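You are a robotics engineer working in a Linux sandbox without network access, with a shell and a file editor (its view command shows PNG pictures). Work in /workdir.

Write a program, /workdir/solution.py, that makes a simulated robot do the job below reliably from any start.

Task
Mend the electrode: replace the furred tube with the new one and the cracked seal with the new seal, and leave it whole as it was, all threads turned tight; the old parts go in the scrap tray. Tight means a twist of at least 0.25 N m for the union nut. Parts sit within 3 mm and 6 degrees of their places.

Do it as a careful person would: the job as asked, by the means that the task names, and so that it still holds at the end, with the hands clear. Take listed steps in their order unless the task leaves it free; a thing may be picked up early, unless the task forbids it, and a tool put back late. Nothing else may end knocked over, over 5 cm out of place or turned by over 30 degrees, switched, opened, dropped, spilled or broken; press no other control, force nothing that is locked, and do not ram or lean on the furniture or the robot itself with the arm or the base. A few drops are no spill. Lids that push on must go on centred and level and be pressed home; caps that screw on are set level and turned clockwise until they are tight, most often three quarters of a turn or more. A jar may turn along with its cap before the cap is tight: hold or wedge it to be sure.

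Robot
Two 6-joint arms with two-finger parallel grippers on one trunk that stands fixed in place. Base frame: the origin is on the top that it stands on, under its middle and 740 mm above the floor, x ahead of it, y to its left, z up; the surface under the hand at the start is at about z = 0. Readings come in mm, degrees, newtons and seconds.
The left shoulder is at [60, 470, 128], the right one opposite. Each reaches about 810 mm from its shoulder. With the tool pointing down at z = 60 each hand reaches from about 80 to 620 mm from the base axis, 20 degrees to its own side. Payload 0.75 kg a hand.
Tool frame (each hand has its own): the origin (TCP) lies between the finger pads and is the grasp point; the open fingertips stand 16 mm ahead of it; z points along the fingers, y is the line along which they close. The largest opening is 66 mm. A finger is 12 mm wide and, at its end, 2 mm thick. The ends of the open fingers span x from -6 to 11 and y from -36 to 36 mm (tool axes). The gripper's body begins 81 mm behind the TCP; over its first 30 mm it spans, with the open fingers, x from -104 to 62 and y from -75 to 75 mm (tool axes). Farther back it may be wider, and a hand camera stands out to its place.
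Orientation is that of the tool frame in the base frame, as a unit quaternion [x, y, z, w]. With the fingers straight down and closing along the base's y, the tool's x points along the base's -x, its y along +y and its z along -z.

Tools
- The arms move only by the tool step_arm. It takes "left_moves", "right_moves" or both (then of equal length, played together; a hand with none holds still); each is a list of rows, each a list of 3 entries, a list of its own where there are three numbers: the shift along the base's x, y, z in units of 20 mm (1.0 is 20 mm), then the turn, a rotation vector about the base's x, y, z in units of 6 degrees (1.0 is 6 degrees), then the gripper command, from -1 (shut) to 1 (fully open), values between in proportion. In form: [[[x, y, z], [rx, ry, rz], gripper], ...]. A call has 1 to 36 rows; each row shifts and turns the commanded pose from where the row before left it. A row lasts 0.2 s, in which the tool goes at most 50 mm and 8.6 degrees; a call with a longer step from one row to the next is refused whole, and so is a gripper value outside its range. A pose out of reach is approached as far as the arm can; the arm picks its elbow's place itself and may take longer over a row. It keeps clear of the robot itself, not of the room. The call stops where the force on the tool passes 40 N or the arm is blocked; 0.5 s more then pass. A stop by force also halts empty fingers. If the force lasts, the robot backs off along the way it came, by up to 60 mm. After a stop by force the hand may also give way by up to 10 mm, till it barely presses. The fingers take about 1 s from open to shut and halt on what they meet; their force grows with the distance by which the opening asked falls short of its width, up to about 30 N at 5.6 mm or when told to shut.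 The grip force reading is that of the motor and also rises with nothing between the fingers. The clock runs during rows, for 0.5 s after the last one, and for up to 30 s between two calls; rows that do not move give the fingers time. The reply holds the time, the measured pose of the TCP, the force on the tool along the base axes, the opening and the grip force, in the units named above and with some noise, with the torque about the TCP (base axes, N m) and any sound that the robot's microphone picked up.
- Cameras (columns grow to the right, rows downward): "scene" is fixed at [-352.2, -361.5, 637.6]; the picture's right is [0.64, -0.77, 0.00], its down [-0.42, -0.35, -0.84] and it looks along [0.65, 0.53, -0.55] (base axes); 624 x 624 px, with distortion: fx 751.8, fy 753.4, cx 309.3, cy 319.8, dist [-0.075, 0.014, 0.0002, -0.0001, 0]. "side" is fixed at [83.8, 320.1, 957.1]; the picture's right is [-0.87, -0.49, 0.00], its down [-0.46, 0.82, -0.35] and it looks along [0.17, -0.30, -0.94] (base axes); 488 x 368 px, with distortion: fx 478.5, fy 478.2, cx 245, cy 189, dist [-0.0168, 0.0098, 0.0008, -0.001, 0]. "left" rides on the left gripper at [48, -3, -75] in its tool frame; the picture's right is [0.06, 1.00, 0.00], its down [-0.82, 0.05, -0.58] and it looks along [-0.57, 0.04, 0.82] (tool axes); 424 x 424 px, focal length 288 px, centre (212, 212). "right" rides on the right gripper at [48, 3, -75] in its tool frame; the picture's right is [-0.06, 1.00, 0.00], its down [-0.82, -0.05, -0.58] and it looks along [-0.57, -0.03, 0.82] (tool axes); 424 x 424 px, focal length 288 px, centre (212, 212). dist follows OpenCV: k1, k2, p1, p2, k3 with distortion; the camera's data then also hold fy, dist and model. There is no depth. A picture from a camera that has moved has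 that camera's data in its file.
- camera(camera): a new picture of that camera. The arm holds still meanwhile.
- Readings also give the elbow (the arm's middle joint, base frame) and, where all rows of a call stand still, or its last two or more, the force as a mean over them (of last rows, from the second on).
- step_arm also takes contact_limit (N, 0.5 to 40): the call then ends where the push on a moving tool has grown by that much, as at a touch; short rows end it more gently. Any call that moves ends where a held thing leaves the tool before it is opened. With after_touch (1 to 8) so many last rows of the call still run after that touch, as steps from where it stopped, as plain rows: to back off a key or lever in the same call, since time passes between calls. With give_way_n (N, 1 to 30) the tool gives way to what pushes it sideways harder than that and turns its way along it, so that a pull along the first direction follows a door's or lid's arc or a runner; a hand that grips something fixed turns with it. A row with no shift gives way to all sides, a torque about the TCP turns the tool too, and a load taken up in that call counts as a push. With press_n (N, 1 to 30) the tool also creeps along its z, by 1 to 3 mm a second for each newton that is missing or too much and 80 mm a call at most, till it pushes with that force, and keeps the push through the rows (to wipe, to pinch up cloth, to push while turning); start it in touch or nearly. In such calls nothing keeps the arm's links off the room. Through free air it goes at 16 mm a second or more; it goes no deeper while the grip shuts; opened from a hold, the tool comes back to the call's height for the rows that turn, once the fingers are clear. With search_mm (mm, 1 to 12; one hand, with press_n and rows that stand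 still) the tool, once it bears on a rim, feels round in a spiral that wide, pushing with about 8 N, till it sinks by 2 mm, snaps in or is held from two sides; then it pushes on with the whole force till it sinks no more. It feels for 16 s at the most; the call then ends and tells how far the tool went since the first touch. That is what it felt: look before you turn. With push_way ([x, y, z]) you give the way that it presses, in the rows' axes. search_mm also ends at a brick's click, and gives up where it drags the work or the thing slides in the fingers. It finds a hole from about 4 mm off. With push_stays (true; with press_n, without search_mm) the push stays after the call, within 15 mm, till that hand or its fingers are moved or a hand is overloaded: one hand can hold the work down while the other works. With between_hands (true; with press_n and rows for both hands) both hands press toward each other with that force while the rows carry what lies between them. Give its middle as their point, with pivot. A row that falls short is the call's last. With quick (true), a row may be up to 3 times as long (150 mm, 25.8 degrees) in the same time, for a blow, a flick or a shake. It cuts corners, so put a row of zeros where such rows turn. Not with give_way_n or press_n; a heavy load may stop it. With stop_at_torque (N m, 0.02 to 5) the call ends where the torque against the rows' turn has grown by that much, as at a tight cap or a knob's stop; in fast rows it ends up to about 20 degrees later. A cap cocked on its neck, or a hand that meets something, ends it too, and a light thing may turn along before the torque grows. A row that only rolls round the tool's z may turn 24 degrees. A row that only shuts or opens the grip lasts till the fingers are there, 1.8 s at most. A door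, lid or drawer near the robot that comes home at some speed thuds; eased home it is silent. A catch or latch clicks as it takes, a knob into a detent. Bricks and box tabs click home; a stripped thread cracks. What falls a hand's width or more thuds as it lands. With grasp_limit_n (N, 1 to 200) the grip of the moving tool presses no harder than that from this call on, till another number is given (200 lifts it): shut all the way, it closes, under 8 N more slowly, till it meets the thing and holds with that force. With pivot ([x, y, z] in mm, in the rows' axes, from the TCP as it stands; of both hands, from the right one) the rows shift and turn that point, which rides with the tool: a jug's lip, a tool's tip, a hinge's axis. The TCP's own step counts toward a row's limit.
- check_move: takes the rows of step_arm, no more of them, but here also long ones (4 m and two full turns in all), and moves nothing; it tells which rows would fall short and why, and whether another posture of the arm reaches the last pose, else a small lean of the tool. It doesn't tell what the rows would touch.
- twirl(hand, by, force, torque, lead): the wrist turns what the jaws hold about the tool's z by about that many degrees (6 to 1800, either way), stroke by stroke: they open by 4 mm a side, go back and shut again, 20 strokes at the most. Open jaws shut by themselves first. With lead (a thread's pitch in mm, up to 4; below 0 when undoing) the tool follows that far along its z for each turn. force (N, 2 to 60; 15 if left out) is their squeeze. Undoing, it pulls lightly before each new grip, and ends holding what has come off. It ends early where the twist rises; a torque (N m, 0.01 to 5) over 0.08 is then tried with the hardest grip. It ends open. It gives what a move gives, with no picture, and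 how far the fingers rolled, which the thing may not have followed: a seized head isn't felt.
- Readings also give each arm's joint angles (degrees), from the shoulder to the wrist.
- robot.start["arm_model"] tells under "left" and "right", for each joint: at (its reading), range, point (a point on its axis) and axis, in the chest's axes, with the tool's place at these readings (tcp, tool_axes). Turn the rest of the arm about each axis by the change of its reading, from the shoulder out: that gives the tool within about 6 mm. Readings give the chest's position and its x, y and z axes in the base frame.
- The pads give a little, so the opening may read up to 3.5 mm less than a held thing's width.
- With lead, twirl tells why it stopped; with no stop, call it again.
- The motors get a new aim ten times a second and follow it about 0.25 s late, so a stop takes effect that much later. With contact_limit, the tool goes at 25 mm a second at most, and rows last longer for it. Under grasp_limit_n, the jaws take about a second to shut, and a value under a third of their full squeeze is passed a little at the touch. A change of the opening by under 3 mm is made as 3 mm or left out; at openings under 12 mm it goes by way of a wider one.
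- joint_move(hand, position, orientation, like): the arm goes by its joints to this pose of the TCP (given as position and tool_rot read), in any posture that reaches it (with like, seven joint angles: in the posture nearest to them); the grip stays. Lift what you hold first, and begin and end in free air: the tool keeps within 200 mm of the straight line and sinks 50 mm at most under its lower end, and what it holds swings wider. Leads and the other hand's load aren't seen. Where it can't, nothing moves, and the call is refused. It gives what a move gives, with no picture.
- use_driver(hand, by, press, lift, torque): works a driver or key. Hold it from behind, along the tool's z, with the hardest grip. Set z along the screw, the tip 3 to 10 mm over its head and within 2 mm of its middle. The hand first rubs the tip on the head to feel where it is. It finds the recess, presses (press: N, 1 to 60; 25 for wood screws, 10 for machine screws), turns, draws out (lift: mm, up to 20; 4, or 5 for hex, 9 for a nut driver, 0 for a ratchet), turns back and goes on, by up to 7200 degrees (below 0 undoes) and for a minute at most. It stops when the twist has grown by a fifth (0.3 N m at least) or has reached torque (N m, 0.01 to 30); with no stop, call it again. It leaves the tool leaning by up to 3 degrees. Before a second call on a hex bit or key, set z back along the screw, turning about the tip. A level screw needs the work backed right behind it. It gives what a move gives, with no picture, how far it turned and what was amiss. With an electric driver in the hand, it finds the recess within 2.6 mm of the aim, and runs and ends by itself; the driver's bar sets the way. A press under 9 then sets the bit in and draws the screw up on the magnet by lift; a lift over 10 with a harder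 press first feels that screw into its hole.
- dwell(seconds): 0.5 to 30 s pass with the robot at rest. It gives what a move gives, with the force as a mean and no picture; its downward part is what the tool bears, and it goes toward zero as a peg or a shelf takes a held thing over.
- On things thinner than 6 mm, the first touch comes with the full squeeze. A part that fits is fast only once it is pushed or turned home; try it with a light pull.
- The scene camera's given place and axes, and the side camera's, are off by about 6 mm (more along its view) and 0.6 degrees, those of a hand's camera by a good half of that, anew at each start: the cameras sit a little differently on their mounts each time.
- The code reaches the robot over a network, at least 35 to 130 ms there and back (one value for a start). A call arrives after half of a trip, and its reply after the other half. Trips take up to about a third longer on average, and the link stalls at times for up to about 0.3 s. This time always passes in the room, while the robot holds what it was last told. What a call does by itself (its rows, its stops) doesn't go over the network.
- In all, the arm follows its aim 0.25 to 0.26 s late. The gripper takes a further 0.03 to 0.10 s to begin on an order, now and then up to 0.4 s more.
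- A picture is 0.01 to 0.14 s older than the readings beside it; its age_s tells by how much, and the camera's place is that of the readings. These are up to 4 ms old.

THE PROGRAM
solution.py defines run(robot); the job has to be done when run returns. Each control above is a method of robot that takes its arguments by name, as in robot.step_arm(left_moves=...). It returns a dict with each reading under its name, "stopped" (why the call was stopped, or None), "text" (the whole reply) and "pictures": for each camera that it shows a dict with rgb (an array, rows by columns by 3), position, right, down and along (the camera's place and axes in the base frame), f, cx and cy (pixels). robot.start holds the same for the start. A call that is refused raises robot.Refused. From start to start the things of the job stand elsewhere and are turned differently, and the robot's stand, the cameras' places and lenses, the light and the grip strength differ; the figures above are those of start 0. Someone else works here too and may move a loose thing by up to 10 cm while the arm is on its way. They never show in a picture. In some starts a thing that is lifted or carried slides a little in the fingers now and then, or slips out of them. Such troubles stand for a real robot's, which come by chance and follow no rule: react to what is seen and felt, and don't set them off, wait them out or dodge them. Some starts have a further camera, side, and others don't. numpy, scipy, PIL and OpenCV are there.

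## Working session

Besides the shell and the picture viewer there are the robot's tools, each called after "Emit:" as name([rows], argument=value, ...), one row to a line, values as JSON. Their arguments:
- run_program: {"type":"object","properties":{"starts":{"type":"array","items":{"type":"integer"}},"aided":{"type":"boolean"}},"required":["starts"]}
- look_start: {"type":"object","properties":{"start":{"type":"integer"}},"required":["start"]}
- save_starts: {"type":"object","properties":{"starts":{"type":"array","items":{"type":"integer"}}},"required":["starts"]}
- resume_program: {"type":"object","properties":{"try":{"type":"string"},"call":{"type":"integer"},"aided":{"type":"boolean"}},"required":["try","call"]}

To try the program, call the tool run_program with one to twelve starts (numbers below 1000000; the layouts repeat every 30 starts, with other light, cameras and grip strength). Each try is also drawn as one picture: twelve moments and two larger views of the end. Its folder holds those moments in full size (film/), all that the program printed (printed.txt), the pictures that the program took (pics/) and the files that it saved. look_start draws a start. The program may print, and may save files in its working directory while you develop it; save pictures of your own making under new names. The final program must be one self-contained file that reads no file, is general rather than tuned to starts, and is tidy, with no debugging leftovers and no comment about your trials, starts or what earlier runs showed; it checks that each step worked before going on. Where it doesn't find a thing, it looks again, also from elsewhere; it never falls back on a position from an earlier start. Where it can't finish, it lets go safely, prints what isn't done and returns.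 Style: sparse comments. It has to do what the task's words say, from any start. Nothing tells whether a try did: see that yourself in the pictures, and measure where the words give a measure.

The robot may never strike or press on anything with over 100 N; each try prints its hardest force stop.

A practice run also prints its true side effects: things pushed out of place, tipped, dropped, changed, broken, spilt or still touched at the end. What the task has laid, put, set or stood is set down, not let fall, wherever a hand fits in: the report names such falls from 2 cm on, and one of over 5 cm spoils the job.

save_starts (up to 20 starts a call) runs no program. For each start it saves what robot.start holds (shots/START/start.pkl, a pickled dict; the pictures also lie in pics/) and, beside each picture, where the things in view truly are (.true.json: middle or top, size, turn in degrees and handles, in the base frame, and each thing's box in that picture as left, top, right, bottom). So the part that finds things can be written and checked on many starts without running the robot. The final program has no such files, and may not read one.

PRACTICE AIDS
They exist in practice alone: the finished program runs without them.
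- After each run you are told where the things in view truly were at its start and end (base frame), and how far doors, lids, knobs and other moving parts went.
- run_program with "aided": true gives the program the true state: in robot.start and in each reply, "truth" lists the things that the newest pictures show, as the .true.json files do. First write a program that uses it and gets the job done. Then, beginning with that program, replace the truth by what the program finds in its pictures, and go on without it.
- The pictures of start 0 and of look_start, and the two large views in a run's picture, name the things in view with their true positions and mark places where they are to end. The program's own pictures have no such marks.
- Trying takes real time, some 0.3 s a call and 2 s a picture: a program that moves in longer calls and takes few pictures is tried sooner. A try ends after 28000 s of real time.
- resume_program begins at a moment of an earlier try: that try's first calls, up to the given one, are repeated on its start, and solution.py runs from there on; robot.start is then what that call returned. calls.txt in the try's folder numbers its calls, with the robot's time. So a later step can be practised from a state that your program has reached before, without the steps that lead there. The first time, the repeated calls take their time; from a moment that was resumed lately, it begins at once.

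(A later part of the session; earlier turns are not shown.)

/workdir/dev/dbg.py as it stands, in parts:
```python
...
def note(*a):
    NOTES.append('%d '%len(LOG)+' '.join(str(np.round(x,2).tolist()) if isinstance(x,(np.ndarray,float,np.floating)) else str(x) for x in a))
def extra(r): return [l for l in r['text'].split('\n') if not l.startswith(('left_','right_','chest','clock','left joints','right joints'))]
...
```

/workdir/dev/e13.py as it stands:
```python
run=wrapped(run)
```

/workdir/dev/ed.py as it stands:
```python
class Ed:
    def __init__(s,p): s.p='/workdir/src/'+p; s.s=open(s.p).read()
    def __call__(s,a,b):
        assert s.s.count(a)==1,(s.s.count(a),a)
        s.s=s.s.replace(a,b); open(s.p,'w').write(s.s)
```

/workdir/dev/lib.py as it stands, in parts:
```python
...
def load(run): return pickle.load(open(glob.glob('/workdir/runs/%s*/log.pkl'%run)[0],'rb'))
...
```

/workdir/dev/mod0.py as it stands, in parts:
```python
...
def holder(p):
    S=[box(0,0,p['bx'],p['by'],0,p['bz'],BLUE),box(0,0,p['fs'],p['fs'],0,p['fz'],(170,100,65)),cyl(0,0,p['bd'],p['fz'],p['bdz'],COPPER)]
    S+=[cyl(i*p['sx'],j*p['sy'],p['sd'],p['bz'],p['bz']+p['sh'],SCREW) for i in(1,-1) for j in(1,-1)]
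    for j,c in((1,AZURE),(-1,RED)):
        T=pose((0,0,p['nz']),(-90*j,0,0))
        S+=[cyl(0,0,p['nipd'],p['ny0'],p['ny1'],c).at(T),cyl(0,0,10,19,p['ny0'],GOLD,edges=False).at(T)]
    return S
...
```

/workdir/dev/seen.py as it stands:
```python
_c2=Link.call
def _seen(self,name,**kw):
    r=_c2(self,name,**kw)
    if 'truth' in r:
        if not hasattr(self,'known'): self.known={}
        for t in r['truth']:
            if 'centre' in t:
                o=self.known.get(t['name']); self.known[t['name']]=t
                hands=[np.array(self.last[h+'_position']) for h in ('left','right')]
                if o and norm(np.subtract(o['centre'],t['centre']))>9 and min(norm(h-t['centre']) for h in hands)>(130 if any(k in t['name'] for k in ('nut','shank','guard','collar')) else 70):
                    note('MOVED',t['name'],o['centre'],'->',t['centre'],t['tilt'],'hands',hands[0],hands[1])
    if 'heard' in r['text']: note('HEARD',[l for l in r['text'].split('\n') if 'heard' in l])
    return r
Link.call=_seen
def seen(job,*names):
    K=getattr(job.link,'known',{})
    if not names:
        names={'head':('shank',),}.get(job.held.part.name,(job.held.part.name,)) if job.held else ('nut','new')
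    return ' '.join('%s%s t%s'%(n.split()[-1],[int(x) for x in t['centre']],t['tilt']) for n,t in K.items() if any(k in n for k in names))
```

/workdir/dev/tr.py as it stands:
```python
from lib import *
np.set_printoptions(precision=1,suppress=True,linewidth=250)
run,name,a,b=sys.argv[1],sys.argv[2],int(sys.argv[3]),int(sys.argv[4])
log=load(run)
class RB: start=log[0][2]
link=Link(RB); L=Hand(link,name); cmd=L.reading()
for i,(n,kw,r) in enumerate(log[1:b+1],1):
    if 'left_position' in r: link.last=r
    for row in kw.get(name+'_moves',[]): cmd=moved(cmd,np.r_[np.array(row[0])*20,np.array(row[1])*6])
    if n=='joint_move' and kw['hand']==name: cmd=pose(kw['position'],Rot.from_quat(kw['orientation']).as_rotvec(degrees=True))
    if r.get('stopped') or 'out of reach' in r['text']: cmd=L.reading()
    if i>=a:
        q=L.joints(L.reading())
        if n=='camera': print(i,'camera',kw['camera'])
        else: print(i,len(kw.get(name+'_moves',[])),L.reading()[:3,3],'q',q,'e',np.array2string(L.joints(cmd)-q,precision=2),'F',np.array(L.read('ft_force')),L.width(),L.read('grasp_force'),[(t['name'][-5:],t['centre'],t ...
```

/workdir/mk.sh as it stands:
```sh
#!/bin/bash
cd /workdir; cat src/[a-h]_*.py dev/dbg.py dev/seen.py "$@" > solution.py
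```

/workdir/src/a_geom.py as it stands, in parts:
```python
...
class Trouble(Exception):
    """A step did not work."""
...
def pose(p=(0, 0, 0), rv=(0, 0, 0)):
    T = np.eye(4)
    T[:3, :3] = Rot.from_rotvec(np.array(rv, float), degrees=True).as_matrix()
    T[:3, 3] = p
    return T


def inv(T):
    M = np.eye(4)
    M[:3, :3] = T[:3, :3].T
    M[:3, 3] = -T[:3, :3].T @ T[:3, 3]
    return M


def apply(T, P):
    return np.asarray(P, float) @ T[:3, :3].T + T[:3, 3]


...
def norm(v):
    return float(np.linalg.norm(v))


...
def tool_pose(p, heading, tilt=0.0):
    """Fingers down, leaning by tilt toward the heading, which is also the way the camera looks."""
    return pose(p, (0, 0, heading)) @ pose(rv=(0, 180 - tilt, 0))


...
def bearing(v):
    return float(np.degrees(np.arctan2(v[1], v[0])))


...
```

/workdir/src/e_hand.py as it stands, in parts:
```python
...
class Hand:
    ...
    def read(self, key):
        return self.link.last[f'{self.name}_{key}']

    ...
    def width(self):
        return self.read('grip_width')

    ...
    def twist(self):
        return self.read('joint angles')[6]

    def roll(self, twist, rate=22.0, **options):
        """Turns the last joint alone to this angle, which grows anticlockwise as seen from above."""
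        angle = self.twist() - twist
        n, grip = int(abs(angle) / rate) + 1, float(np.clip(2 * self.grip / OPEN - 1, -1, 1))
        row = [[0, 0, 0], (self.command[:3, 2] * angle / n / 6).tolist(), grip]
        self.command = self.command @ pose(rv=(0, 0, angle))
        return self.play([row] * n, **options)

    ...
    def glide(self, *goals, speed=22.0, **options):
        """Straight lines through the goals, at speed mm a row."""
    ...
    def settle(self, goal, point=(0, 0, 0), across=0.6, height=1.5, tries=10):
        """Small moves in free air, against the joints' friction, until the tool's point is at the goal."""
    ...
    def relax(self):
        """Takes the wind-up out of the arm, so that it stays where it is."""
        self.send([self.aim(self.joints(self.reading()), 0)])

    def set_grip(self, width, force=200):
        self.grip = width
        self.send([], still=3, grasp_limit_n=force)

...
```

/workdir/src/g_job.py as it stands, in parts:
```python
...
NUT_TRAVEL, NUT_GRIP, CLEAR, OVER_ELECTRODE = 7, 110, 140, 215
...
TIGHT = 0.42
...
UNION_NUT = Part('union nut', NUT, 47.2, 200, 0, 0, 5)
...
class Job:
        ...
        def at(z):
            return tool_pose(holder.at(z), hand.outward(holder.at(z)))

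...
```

```bash
cd /workdir/dev; python tr.py 028_start102 left 274 300 nut shank | cut -c1-250; grep -v '^ ' ../runs/028_start102/notes.txt | awk '$1>=270' | cut -c1-200 | head -24; echo; python tr.py 028_start100 left 298 312 nut | cut -c1-250
```

```text
274 14 [216.7  44.2 105.9] q [ 72.4  22.   83.3  -6.1  75.9 159.6] e [-0.   -0.8  -0.3   0.08 -0.01  0.59] F [-1.3  5.8 -0.2] 66.0 0.1 [('shank', [210.0, 50.0, 113.0], 0), ('n nut', [210.0, 50.0, 93.0], 0)]  
275 3 [214.6  43.5 106.1] q [ 72.7  22.   83.2  -6.1  76.  160.1] e [-0.28 -0.8  -0.26  0.07 -0.1   0.08] F [-4.4 11.6  0.3] 47.3 32.7 [('shank', [210.0, 50.0, 113.0], 0), ('n nut', [210.0, 50.0, 93.0], 0)]  
276 26 [216.7  43.6 104.9] q [  72.4   22.2   83.2   -6.1   75.7 -139.3] e [-0.01 -0.94 -0.27  0.05  0.12 -0.55] F [ 1.6 -4.3  1.3] 47.2 32.7 [('shank', [210.0, 48.0, 113.0], 1), ('n nut', [210.0, 49.0, 91.0], 1)]  
277 1 [216.7  43.6 105. ] q [  72.4   22.2   83.2   -6.1   75.7 -139.6] e [-0.   -0.79 -0.34  0.01 -0.13  0.27] F [-1.2  3.8  0.3] 47.2 33.0 [('shank', [210.0, 48.0, 113.0], 1), ('n nut', [210.0, 49.0, 91.0], 1)]  
278 3 [216.9  43.5 105.1] q [  72.5   22.1   83.3   -6.2   75.7 -139.5] e [-0.02 -0.77 -0.36  0.11 -0.08  0.22] F [-2.4  7.8 -1.8] 66.0 0.0 [('shank', [210.0, 51.0, 113.0], 0), ('n nut', [210.0, 50.0, 91.0], 0)]  
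279 14 [217.1  42.8 105. ] q [ 72.4  22.2  83.2  -6.1  75.5 159.8] e [ 0.01 -0.82 -0.29  0.04  0.06  0.37] F [-2.   2.8  0.2] 66.0 0.0 [('shank', [210.0, 51.0, 113.0], 0), ('n nut', [210.0, 50.0, 91.0], 0)]  
280 3 [214.9  42.2 105.1] q [ 72.6  22.2  83.2  -5.9  75.6 160. ] e [-0.21 -0.83 -0.25 -0.12 -0.05  0.2 ] F [-3.8  6.5 -0.3] 46.8 32.8 [('shank', [211.0, 51.0, 113.0], 0), ('n nut', [211.0, 50.0, 91.0], 0)]  
281 26 [207.9  43.  105. ] q [73.2 22.2 83.2 -5.3 76.5 80.9] e [0. 0. 0. 0. 0. 0.] F [-2.7  0.5  3.1] 45.4 28.8 [('shank', [213.0, 48.0, 114.0], 2), ('n nut', [212.0, 48.0, 91.0], 2)] stopped in row 9 (left hand): the torque grew by the amount asked;
282 1 [206.8  43.1 104.8] q [73.2 22.2 83.2 -5.  76.6 78.1] e [-0.02  0.02 -0.06 -0.27 -0.03 -3.19] F [-5.2  3.6  3.6] 44.8 26.2 [('shank', [213.0, 48.0, 114.0], 2), ('n nut', [212.0, 48.0, 91.0], 2)]  
283 1 [204.8  43.5 104.9] q [73.2 22.2 83.1 -4.5 77.  72.1] e [-0.05 -0.05  0.08 -0.72 -0.49 -3.25] F [-6.4  6.5  1.3] 43.5 29.0 [('shank', [213.0, 48.0, 114.0], 2), ('n nut', [212.0, 48.0, 91.0], 2)]  
284 1 [203.   44.4 105.2] q [73.3 22.  83.3 -4.3 77.1 65.6] e [-0.14  0.15 -0.17 -0.95 -0.57 -2.73] F [-6.2  3.1  7.8] 41.2 28.7 [('shank', [214.0, 47.0, 114.0], 3), ('n nut', [213.0, 47.0, 92.0], 3)]  
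285 1 [201.5  45.9 105.5] q [73.4 22.  83.3 -4.1 77.7 59.9] e [-0.19  0.16 -0.13 -1.14 -1.15 -3.06] F [-6.9  2.5  9.3] 39.6 30.5 [('shank', [214.0, 47.0, 114.0], 3), ('n nut', [213.0, 47.0, 92.0], 3)]  
286 1 [199.7  48.1 105.3] q [73.3 21.9 83.5 -3.8 78.1 53.6] e [-0.17  0.29 -0.37 -1.51 -1.57 -2.68] F [-10.9  12.4   9.3] 36.5 30.2 [('shank', [214.0, 46.0, 114.0], 3), ('n nut', [213.0, 47.0, 92.0], 3)]  
287 1 [188.8  50.8 105.6] q [73.9 21.8 83.7 -2.1 79.5 56.3] e [0. 0. 0. 0. 0. 0.] F [-5.5  7.2  3. ] 5.1 33.5 [('shank', [214.0, 46.0, 114.0], 3), ('n nut', [213.0, 47.0, 92.0], 3)] stopped in row 1 (left hand): the held thing left the tool; the comm
288 2 [188.8  50.8 105.6] q [73.9 21.8 83.7 -2.1 79.5 56.3] e [0. 0. 0. 0. 0. 0.] F [-5.2  8.6  2.6] 5.1 33.0 [('shank', [214.0, 46.0, 114.0], 3), ('n nut', [213.0, 47.0, 92.0], 3)]  
289 1 [188.8  50.8 105.6] q [73.9 21.8 83.7 -2.1 79.5 56.3] e [ 0.   -0.8  -0.34  0.01 -0.13  0.02] F [-7.  10.7 -4.7] 5.1 32.4 [('shank', [214.0, 46.0, 114.0], 3), ('n nut', [213.0, 47.0, 92.0], 3)]  
290 3 [189.1  48.5 106.1] q [73.9 21.8 83.6 -2.  79.  56. ] e [-0.04 -0.79 -0.22 -0.01  0.36  0.34] F [-5.3  5.8 -3.6] 21.4 0.8 [('shank', [214.0, 50.0, 114.0], 2), ('n nut', [213.0, 49.0, 91.0], 2)]  
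291 8 [194.5  44.2 217. ] q [73.6 19.5 65.7 -2.5 97.4 54.5] e [ 0.32  0.32 -0.26  0.37  1.38  0.67] F [-4.9 13.2 -6.3] 21.1 0.0 [('shank', [210.0, 51.0, 113.0], 0), ('n nut', [210.0, 51.0, 91.0], 0)]  
292 0 [194.5  44.2 217.4] q [73.6 19.5 65.6 -2.5 97.5 54.5] e [-0.   -0.81 -0.25  0.01 -0.21  0.02] F [-1.5  4.3 -1.8] 21.1 0.0 [('shank', [210.0, 51.0, 113.0], 0), ('n nut', [210.0, 51.0, 91.0], 0)]  
293 3 [194.6  44.2 217.3] q [73.6 19.5 65.6 -2.5 97.4 54.5] e [ 0.01 -0.81 -0.26  0.01 -0.2   0.03] F [-1.8  2.6 -0.9] 65.8 0.1 [('shank', [210.0, 51.0, 113.0], 0), ('n nut', [210.0, 51.0, 91.0], 0)]  
294 9 [216.2  44.4 209.6] q [72.5 19.1 67.8 -5.9 93.4  0.1] e [-0.17 -2.29 -0.06  0.06 -0.01 -0.51] F [  5.3 -17.1   4.6] 65.8 0.1 [('shank', [210.0, 51.0, 113.0], 0), ('n nut', [210.0, 51.0, 91.0], 0)]  
295 1 [215.5  44.8 210.4] q [72.6 18.8 68.  -6.  93.3 -0.2] e [ 0.04 -2.01 -0.82  0.42  0.61 -0.17] F [ 2.8 -6.6 -1.6] 65.8 0.0 [('shank', [210.0, 51.0, 113.0], 0), ('n nut', [210.0, 51.0, 91.0], 0)]  
296 camera left
297 8 [214.8  49.8 130.3] q [72.4 18.3 84.2 -6.  76.5  2.8] e [ 0.04 -0.27  0.07  0.08 -0.32 -0.09] F [ 1.2 -1.9  4.8] 65.8 0.1 [('shank', [210.0, 51.0, 113.0], 0), ('n nut', [210.0, 51.0, 91.0], 0)]  
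298 camera left
299 4 [213.7  49.1 104.1] q [72.3 19.2 88.  -5.7 71.2  1.5] e [-0.09 -0.39 -0.03  0.21 -0.08 -0.32] F [ 0.1 -1.   5.6] 65.8 0.1 [('shank', [210.0, 51.0, 113.0], 0), ('n nut', [210.0, 51.0, 91.0], 0)]  
300 1 [213.9  48.8 107.5] q [72.4 19.3 87.3 -5.8 72.1  1.7] e [-0.04 -0.83 -1.09  0.1   0.62 -0.25] F [-2.6  9.5 -4.7] 65.8 0.0 [('shank', [210.0, 51.0, 113.0], 0), ('n nut', [210.0, 51.0, 91.0], 0)]  
271 stroke False -139.0 [-0.26, -0.16, 0.01] [] nut[210, 50, 93] t0
276 stroke False -139.3 [-0.09, 0.15, 0.08] [] nut[210, 49, 91] t1
281 STOP step_arm stopped in row 9 (left hand): the torque grew by the amount asked; the commanded pose is now the measured one
281 stroke True 80.9 [-0.13, -0.12, -0.45] ['stopped in row 9 (left hand): the torque grew by the amount asked; the commanded pose is now the measured one'] nut[212, 48, 91] t2
282 nip 78.1 [-0.11, -0.17, 0.16] [-5.2, 3.6, 3.6] []
283 nip 72.1 [-0.02, -0.02, 0.32] [-6.4, 6.5, 1.3] []
284 nip 65.6 [0.18, -0.07, 0.17] [-6.2, 3.1, 7.8] []
285 nip 59.9 [0.77, -0.06, 0.35] [-6.9, 2.5, 9.3] []
286 nip 53.5 [-0.06, -0.25, 0.2] [-10.9, 12.4, 9.3] []
287 STOP step_arm stopped in row 1 (left hand): the held thing left the tool; the commanded pose is now the measured one
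287 RETRY stopped in row 1 (left hand): the held thing left the tool; the commanded pose is now the measured one tube[213, 47, 84] t4 seal[213, 47, 87] t3 shank[214, 46, 114] t3 guard[215, 46, 123] t3
296 sight holder 2 0.83 181.12 [0.11, -2.97, 1.47, -0.43, 5.79, 1.03]  tube[210, 51, 83] t0 seal[209, 51, 85] t0 nut[210, 51, 91] t0
298 sight holder 2 0.7 167.22 [0.25, -2.74, 1.65, 0.14, 5.7, 2.63]  tube[210, 51, 83] t0 seal[209, 51, 85] t0 nut[210, 51, 91] t0
308 STOP step_arm stopped in row 3 (left hand): the torque grew by the amount asked; the commanded pose is now the measured one
308 stroke True 142.7 [0.07, 0.09, -0.41] ['stopped in row 3 (left hand): the torque grew by the amount asked; the commanded pose is now the measured one'] nut[210, 50, 90] t0
309 nip 140.7 [-0.08, -0.26, 0.31] [-1.5, 3.0, -0.4] []
310 nip 135.6 [0.28, 0.12, 0.54] [0.9, -4.3, 4.5] []
315 sight holder 2 0.76 161.54 [1.04, 0.83, 1.72, -1.46, 5.59, 2.72]  tube[210, 50, 83] t0 seal[210, 50, 85] t0 nut[210, 50, 90] t0
315 spot union nut 0.64 99.67 [0.05, 0.07, 65.92] 0.11 tube[210, 50, 83] t0 seal[210, 50, 85] t0 nut[210, 50, 90] t0
315 nut -0.08 nut[210, 50, 90] t0
315 ===== stand_back 425.3

298 1 [145.9 141.7 111.5] q [ 74.7   1.4 111.2   1.2  68.6  87.5] e [-0.02 -0.01  0.   -0.17 -0.29 -1.21] F [-2.3  1.2  3.7] 38.4 28.4 [('n nut', [163.0, 149.0, 93.0], 2)]  
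299 1 [145.5 142.8 111.8] q [ 74.7   1.3 111.2   1.2  69.   81.4] e [-0.04  0.03  0.01 -0.16 -0.65 -1.13] F [-4.   6.1  1.3] 38.4 27.7 [('n nut', [163.0, 148.0, 94.0], 2)]  
300 1 [145.6 144.  111.6] q [ 74.6   1.4 111.2   1.3  69.4  75.6] e [ 0.07 -0.06  0.07 -0.22 -1.06 -1.28] F [-4.2  6.8  5.8] 38.4 27.5 [('n nut', [163.0, 148.0, 94.0], 2)]  
301 1 [145.3 145.2 111.7] q [ 74.6   1.3 111.3   1.2  69.6  69.9] e [ 0.06  0.04 -0.04 -0.19 -1.25 -1.57] F [-4.5  6.9  8.8] 38.4 27.7 [('n nut', [163.0, 147.0, 94.0], 3)]  
302 1 [145.6 146.8 111.8] q [ 74.5   1.3 111.3   1.2  69.9  63.6] e [ 0.18  0.09 -0.08 -0.2  -1.6  -1.24] F [-4.6 11.1  7.7] 38.4 27.7 [('n nut', [163.0, 147.0, 94.0], 3)]  
303 1 [145.6 146.9 111.8] q [ 74.4   1.3 111.3   1.4  70.   63.3] e [ 0.07 -0.81 -0.49 -0.11 -0.21  0.23] F [ -2.3   4.9 -10.4] 38.4 27.8 [('n nut', [163.0, 147.0, 94.0], 3)]  
304 3 [145.6 145.9 112.3] q [ 74.5   1.4 111.1   1.4  70.1  63.7] e [ 0.03 -0.94 -0.23 -0.12 -0.34 -0.16] F [-1.4  2.8 -4.9] 66.0 0.1 [('n nut', [160.0, 150.0, 92.0], 0)]  
305 5 [149.  144.2 114.9] q [ 74.7   1.3 110.6   0.2  70.  159.9] e [-0.15 -0.86  0.23  1.06 -0.32 -0.06] F [ 2.9 -0.7 -5.1] 66.0 0.0 [('n nut', [159.0, 150.0, 93.0], 0)]  
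306 3 [155.4 144.9 116. ] q [ 74.2   1.3 110.4  -1.1  70.1 160.6] e [ 0.25 -0.85  0.44  2.27 -0.36 -0.73] F [ 6.9 -0.2  1. ] 46.9 32.8 [('n nut', [157.0, 150.0, 93.0], 2)]  
307 26 [155.  145.5 118.9] q [  73.9    1.5  109.6   -0.3   71.4 -139.4] e [ 0.64 -0.99  1.2   1.49 -1.71 -1.28] F [8.1 1.2 4. ] 45.6 28.3 [('n nut', [157.0, 150.0, 92.0], 2)]  
308 1 [154.9 145.7 119.5] q [  74.     2.   108.9   -0.6   72.5 -139. ] e [-0.18 -1.28  0.19  0.3  -1.27 -0.38] F [ -3.3  14.4 -16.2] 45.6 28.6 [('n nut', [157.0, 150.0, 92.0], 2)]  
309 3 [156.  143.9 122. ] q [  74.1    2.   108.4   -0.9   72.8 -139. ] e [-0.22 -1.3   0.73  0.53 -1.51 -0.39] F [-1.9  5.7 -5.4] 66.0 0.0 [('n nut', [160.0, 150.0, 91.0], 0)]  
310 14 [157.  140.9 122.6] q [ 74.2   1.9 108.3  -1.1  72.  159.5] e [-0.32 -1.28  0.86  0.77 -0.81  0.02] F [ 1.6 -5.9 -2. ] 66.0 0.1 [('n nut', [160.0, 150.0, 91.0], 0)]  
311 3 [157.8 141.  123.4] q [ 74.1   1.8 108.3  -1.2  72.  160.1] e [-0.25 -1.13  0.83  0.87 -0.74 -0.59] F [ 3.3 -4.3  0. ] 41.5 32.1 [('n nut', [158.0, 150.0, 91.0], 1)]  
312 2 [157.8 141.1 123.5] q [ 74.1   1.8 108.3  -1.2  72.  160.1] e [-0.24 -1.11  0.82  0.87 -0.75 -0.58] F [ 2.4 -4.3  0. ] 41.5 32.7 [('n nut', [158.0, 150.0, 91.0], 1)]  
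```

```bash
cd /workdir/dev && cat > t_nut.py <<'E'
from lib import *
np.set_printoptions(precision=1,suppress=True,linewidth=250)
for run in sorted(os.path.basename(d) for d in glob.glob('/workdir/runs/%s_*'%sys.argv[1])):
    log=load(run); out=[]; c=None; prev=None
    for i,(n,kw,r) in enumerate(log):
        if n!='step_arm': continue
        h='left' if 'left_moves' in kw else 'right'; rows=kw[h+'_moves']
        T=pose(r[h+'_position'],Rot.from_quat(r[h+'_tool_rot']).as_rotvec(degrees=True)); w=r[h+'_grip_width']; tw=r[h+'_joint angles'][6]
        isroll=len(rows)>=5 and norm(rows[0][0])==0 and norm(rows[0][1])>1
        if isroll and rows[0][2]>0.9 and abs(prev[2])<30 and abs(tw)>150:
            c=prev[0][:3,3]; out.append('\n   %s:'%('undo' if tw<0 else 'tight'))
        if c is not None and 35<w<49 and rows[0][2]==-1 and T[2,3]>90 and T[2,3]<135 and abs(r[h+'_grasp_force'])>20 and (len(rows)>=3):
            d=(c-T[:3,3])@T[:3,:3]
            out.append(('[' if not isroll else '')+'%.1f %.1f %.0f w%.1f'%(d[0],d[1],d[2],w)+(']' if isroll else ' >'))
        prev=(T,w,tw)
    print(run,' '.join(out))
E
python t_nut.py 028
```

```text
028_start100 
   undo: [-0.8 -0.8 1 w46.6 > -1.2 -1.1 2 w46.6] [-0.9 -0.6 2 w46.9 > -1.6 -0.8 3 w46.9] [-1.1 -0.7 3 w47.3 > -1.8 -0.8 4 w47.3] [-1.2 -0.9 4 w47.6 > -2.0 -0.6 5 w47.6] [-1.8 -1.2 4 w47.3 > -1.9 -0.7 4 w47.3] 
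   tight: [-0.8 0.4 1 w47.3 > -1.5 1.5 -1 w47.3] [-2.7 1.3 1 w46.2 > -3.8 1.6 -1 w45.9] [-3.8 1.7 -0 w46.2 > -5.8 1.7 -2 w45.2] [-5.8 1.8 -1 w45.6 > -12.1 -0.8 -1 w38.8] [0.9 -3.2 4 w46.9 > 4.1 -0.4 6 w45.6] [-2.5 -0.5 11 w41.5 > 
   tight: [-0.6 -0.6 -0 w46.6 > -2.7 1.9 -0 w46.9]
028_start101 
   undo: [-1.0 0.1 0 w47.1 > -0.5 -0.0 1 w46.6] [-1.0 0.3 1 w47.1 > -0.8 -0.1 2 w46.9] [-1.2 0.2 1 w47.3 > -0.8 0.1 3 w47.1] [-1.6 0.3 2 w47.5 > -1.2 0.2 3 w47.5] [-1.4 -0.3 3 w47.3 > -1.0 0.4 3 w47.3] 
   tight: [0.0 -0.5 0 w47.3 > -0.6 0.8 -1 w47.3] [-0.6 0.1 -1 w47.3 > -0.7 0.9 -2 w47.3] [-0.9 -0.2 -1 w46.6 > -1.7 0.5 -2 w46.6] [-1.8 -0.7 -3 w46.9 > -2.6 0.8 -4 w46.6] [-1.8 0.1 -4 w47.1 > -2.1 0.7 -4 w46.9]
028_start102 
   undo: [-1.3 0.4 -0 w47.1 > -1.3 -0.3 1 w47.1] [-1.3 0.4 1 w46.8 > -1.2 0.1 2 w46.8] [-1.7 0.7 2 w46.8 > -1.3 0.3 3 w46.8] [-1.0 1.0 3 w47.0 > 0.0 0.9 4 w46.8] [-1.5 0.3 3 w47.2 > -1.0 0.1 3 w47.2] 
   tight: [-0.7 0.1 0 w47.1 > -0.8 0.3 -1 w47.1] [-1.1 -0.0 -1 w46.8 > -1.0 0.3 -2 w46.8] [-1.7 -0.0 -2 w47.1 > -2.0 -0.2 -3 w47.0] [-2.4 0.0 -2 w47.3 > -2.9 -1.0 -4 w47.2] [-3.7 0.4 -3 w46.8 > -7.1 2.2 -3 w45.4] 
   tight: [-0.9 -0.3 1 w46.9 > -1.0 1.0 1 w47.9]
028_start103 
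   undo: [-0.8 -0.1 0 w46.9 > -1.0 0.0 1 w46.9] [-1.6 -0.2 1 w46.5 > -1.2 -0.2 1 w46.5] [-2.0 0.1 1 w46.5 > -1.6 0.0 2 w46.5] [-2.0 0.2 2 w46.9 > -1.2 0.3 3 w46.5] [-1.6 -0.2 2 w47.2 > -1.8 0.1 2 w46.9] 
   tight: [0.1 0.2 0 w47.2 > -0.4 0.4 -1 w46.9] [0.1 0.5 -1 w46.9 > -0.8 0.0 -2 w46.9] [-1.4 0.2 -2 w47.2 > -2.3 0.5 -3 w47.2] [-1.8 0.2 -3 w47.6 > -2.5 0.3 -4 w47.2] [-1.9 0.9 -4 w46.5 > -5.8 1.8 -4 w46.2]
028_start104 
   undo: [-2.2 0.1 1 w47.3 > -2.1 -0.3 2 w47.3] [-1.9 0.1 1 w46.9 > -1.4 -0.2 2 w46.9] [-1.9 0.3 1 w46.9 > -1.6 0.1 3 w46.9] [-1.2 0.4 2 w46.9 > -1.3 0.3 3 w46.9] [-2.1 0.3 2 w46.9 > -2.1 0.2 2 w46.9] 
   tight: [-0.4 -0.7 -0 w47.5 > -0.8 0.2 -2 w47.5] [-0.5 -0.2 -1 w47.3 > -1.0 0.3 -2 w47.1] [-1.8 -0.2 -3 w46.9 > -1.7 0.1 -4 w46.9] [-2.1 -0.2 -5 w47.1 > -2.7 0.1 -6 w46.9] [-2.2 0.4 -7 w47.3 > -7.4 2.0 -7 w45.1] [5.3 -3.3 6 w46.6 > 7.1 0.1 7 w46.2]
028_start105 
   undo: [-1.1 -0.1 0 w47.6 > -1.3 -0.3 1 w47.6] [-1.3 -0.1 1 w47.2 > -1.3 -0.3 2 w47.2] [-1.4 -0.0 2 w46.8 > -1.2 -0.3 3 w46.8] [-1.1 0.3 1 w46.8 > -1.2 -0.1 3 w46.8] [-1.7 -0.2 2 w47.2 > -1.5 0.0 2 w46.8] 
   tight: [-0.1 -0.1 0 w47.2 > 0.4 0.3 -1 w46.8] [0.1 -0.4 -0 w46.8 > 0.1 0.1 -1 w46.8] [0.3 -0.3 -0 w47.6 > 0.2 0.2 -1 w47.6] [-0.2 -0.3 0 w47.6 > -0.2 0.5 -1 w47.6] [0.5 -0.1 -0 w46.8 > -0.4 -0.3 -0 w46.8]
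028_start106 
   undo: [-0.4 -0.0 0 w47.5 > -0.3 -0.4 0 w47.5] [-1.6 -0.2 -0 w47.2 > -1.5 -0.3 1 w47.2] [-1.4 -0.1 0 w46.9 > -1.1 -0.5 2 w46.9] [-1.4 0.3 1 w46.9 > -1.2 -0.4 2 w46.9] [-1.3 0.6 1 w46.9 > -1.2 0.0 1 w46.9] 
   tight: [-0.4 -0.1 1 w46.9 > -0.3 0.4 -0 w46.9] [-0.2 -0.3 0 w46.9 > -0.5 0.3 -1 w46.9] [-1.4 -0.2 -1 w47.2 > -1.9 0.3 -2 w46.9] [-2.5 0.4 -0 w47.2 > -2.7 0.8 -2 w47.2] [-1.6 0.4 -1 w46.9 > -2.9 0.8 -2 w46.9]
028_start107 
   undo: [-0.6 0.6 -1 w46.7 > 0.0 0.2 1 w46.7] [-0.2 0.8 1 w46.9 > 0.0 0.2 1 w46.8] [-1.0 0.7 1 w47.0 > -0.7 0.6 2 w46.9] [-0.7 0.7 1 w47.4 > -0.2 0.3 2 w47.4] [-0.7 0.5 2 w47.5 > -0.5 0.4 2 w47.5] 
   tight: [-0.3 -1.3 0 w47.5 > 0.1 0.3 -1 w47.5] [-1.1 -1.1 -1 w46.9 > -0.5 0.5 -2 w46.8] [-1.2 -0.9 -2 w46.7 > 0.1 0.5 -3 w46.7] [-0.0 -1.3 -3 w47.0 > -0.5 0.6 -5 w47.0] [-1.4 -1.1 -4 w47.0 > -8.0 -0.5 -4 w45.0]
028_start108 
   undo: [-0.2 0.5 -0 w47.2 > -0.0 -0.5 1 w47.2] [-0.1 0.4 0 w46.9 > 0.3 -0.4 1 w46.9] [0.5 0.5 -0 w46.9 > 0.7 -0.5 1 w46.9] [-0.1 0.7 -0 w47.2 > -0.1 -0.3 1 w46.9] [0.1 0.5 -1 w47.5 > 0.4 -0.6 -0 w47.5] 
   tight: [-0.3 0.2 0 w47.2 > -0.8 1.3 -2 w47.2] [-0.5 -0.1 -2 w46.9 > -1.0 1.4 -4 w46.9] [0.1 -0.2 -4 w47.2 > -1.1 1.2 -5 w46.9] [-0.2 -0.3 -5 w47.5 > -1.5 0.8 -6 w47.5] [-0.8 0.3 -6 w46.9 > -5.9 0.0 -6 w45.9] [5.0 -2.1 9 w44.9 > 4.1 -0.2 9 w45.5]
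028_start109 
   undo: [0.3 0.8 -0 w47.3 > 0.4 -0.4 1 w47.3] [-0.9 0.5 1 w46.7 > -0.4 -0.4 3 w46.7] [-0.6 1.0 2 w46.7 > -0.2 -0.2 3 w46.7] [-1.0 0.9 3 w46.7 > -0.2 0.5 4 w46.7] [-0.7 0.8 3 w47.0 > -0.3 0.4 3 w47.0] 
   tight: [-0.1 -0.0 0 w47.0 > -1.1 0.3 -1 w47.0] [-1.1 -0.1 -1 w46.7 > -1.8 0.7 -2 w46.7] [-1.8 0.3 -2 w47.0 > -2.7 0.6 -3 w47.0] [-1.3 0.9 -3 w47.3 > -2.6 0.6 -4 w47.3] [-2.3 0.8 -3 w46.7 > -2.4 0.5 -4 w47.0]
028_start83 
   undo: [-0.2 -0.4 -0 w46.9 > -0.4 -1.0 1 w46.9] [-0.6 0.2 1 w46.9 > -0.4 -0.8 2 w46.9] [-1.0 0.5 2 w46.9 > -1.3 -0.4 3 w46.9] [-0.8 0.6 2 w47.2 > -1.5 -0.4 3 w46.9] [-1.4 -0.2 3 w47.2 > -1.4 -0.4 3 w47.2] 
   tight: [-0.4 -0.2 -0 w47.6 > 0.5 -0.7 -1 w47.6] [-0.7 -0.6 -1 w46.9 > 0.3 -0.4 -3 w46.9] [-0.8 -0.9 -3 w46.9 > 0.1 -0.4 -4 w46.9] [-1.1 -0.8 -4 w47.6 > 0.4 -0.5 -5 w47.6] [-0.3 -0.9 -5 w47.2 > -0.6 0.6 -5 w47.2]
028_start89 
   undo: [-1.4 0.2 0 w46.7 > -1.6 -0.6 1 w46.7] [-1.3 -0.1 1 w46.7 > -1.2 -0.1 2 w46.7] [-1.8 0.5 2 w46.7 > -1.2 -0.0 3 w46.7] [-2.1 0.7 3 w47.0 > -1.4 0.2 4 w47.0] [-1.8 0.3 3 w47.2 > -1.8 0.1 3 w47.2] 
   tight: [0.0 -0.2 -0 w47.5 > -0.3 0.6 -1 w47.5] [-0.5 -0.4 -1 w47.0 > -1.0 0.2 -2 w46.7] [-0.8 -0.4 -2 w46.7 > -1.3 0.6 -3 w46.7] [-0.8 -0.3 -4 w47.0 > -1.7 0.6 -5 w47.0] [-1.3 0.3 -5 w47.0 > -4.9 0.3 -6 w46.7]
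```

```bash
cd /workdir/dev && cat > p3.py <<'E'
from ed import Ed
e=Ed('g_job.py')
e("NUT_TRAVEL, NUT_GRIP, CLEAR, OVER_ELECTRODE = 7, 110, 140, 215","NUT_TRAVEL, NUT_GRIP, CLEAR, OVER_ELECTRODE = 7, 108, 140, 215")
e("""        hand.glide(at(NUT_GRIP), speed=6)
        hand.settle(at(NUT_GRIP))
        hand.relax()

    def grip_nut(self, twist):
        hand = self.main
        hand.roll(twist)
        hand.set_grip(0)
        if abs(hand.width() - UNION_NUT.width) > 3.5:
            raise Trouble('the union nut is not in the fingers')
""","""        hand.glide(at(NUT_GRIP + 3), speed=6)
        hand.settle(at(NUT_GRIP), across=1.5, height=2)
        hand.relax()

    def holds_nut(self):
        return abs(self.main.width() - UNION_NUT.width) < 2

    def grip_nut(self, twist):
        \"\"\"Turns the open hand to this angle, and grips the nut with the middle of the pads.\"\"\"
        hand, pads = self.main, np.array([2.5, 0, 0])
        hand.roll(twist)
        goal = tool_pose(self.holder.at(NUT_GRIP), bearing(-hand.pose()[:3, 0])) @ pose(-pads)
        hand.settle(goal, pads, across=1.1, height=2, tries=5)
        hand.relax()
        hand.set_grip(0)
        if not self.holds_nut():
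            raise Trouble('the union nut is not in the fingers')
""")
e("""                if hand.read('torque')[2] < TIGHT:
""","""                if hand.read('torque')[2] < TIGHT and self.holds_nut():
""")
e("tight = hand.read('torque')[2] >= TIGHT\n","tight = hand.read('torque')[2] >= TIGHT and self.holds_nut()\n")
e("note('nip', hand.twist(), np.array(hand.read('torque')),","note('nip', hand.twist(), hand.width(), np.array(hand.read('torque')),")
e("note('stroke', stopped, hand.twist(), np.array(hand.read('torque')), extra(self.link.last), seen(self, 'nut'))","note('stroke', stopped, hand.twist(), hand.width(), np.array(hand.read('torque')), apply(inv(hand.pose()), self.holder.at(NUT_GRIP)), seen(self, 'nut'))")
E
python p3.py && cd .. && ./mk.sh dev/e13.py && cat >> dev/e13.py <<'E'
E
echo ok
```

```text
ok
```

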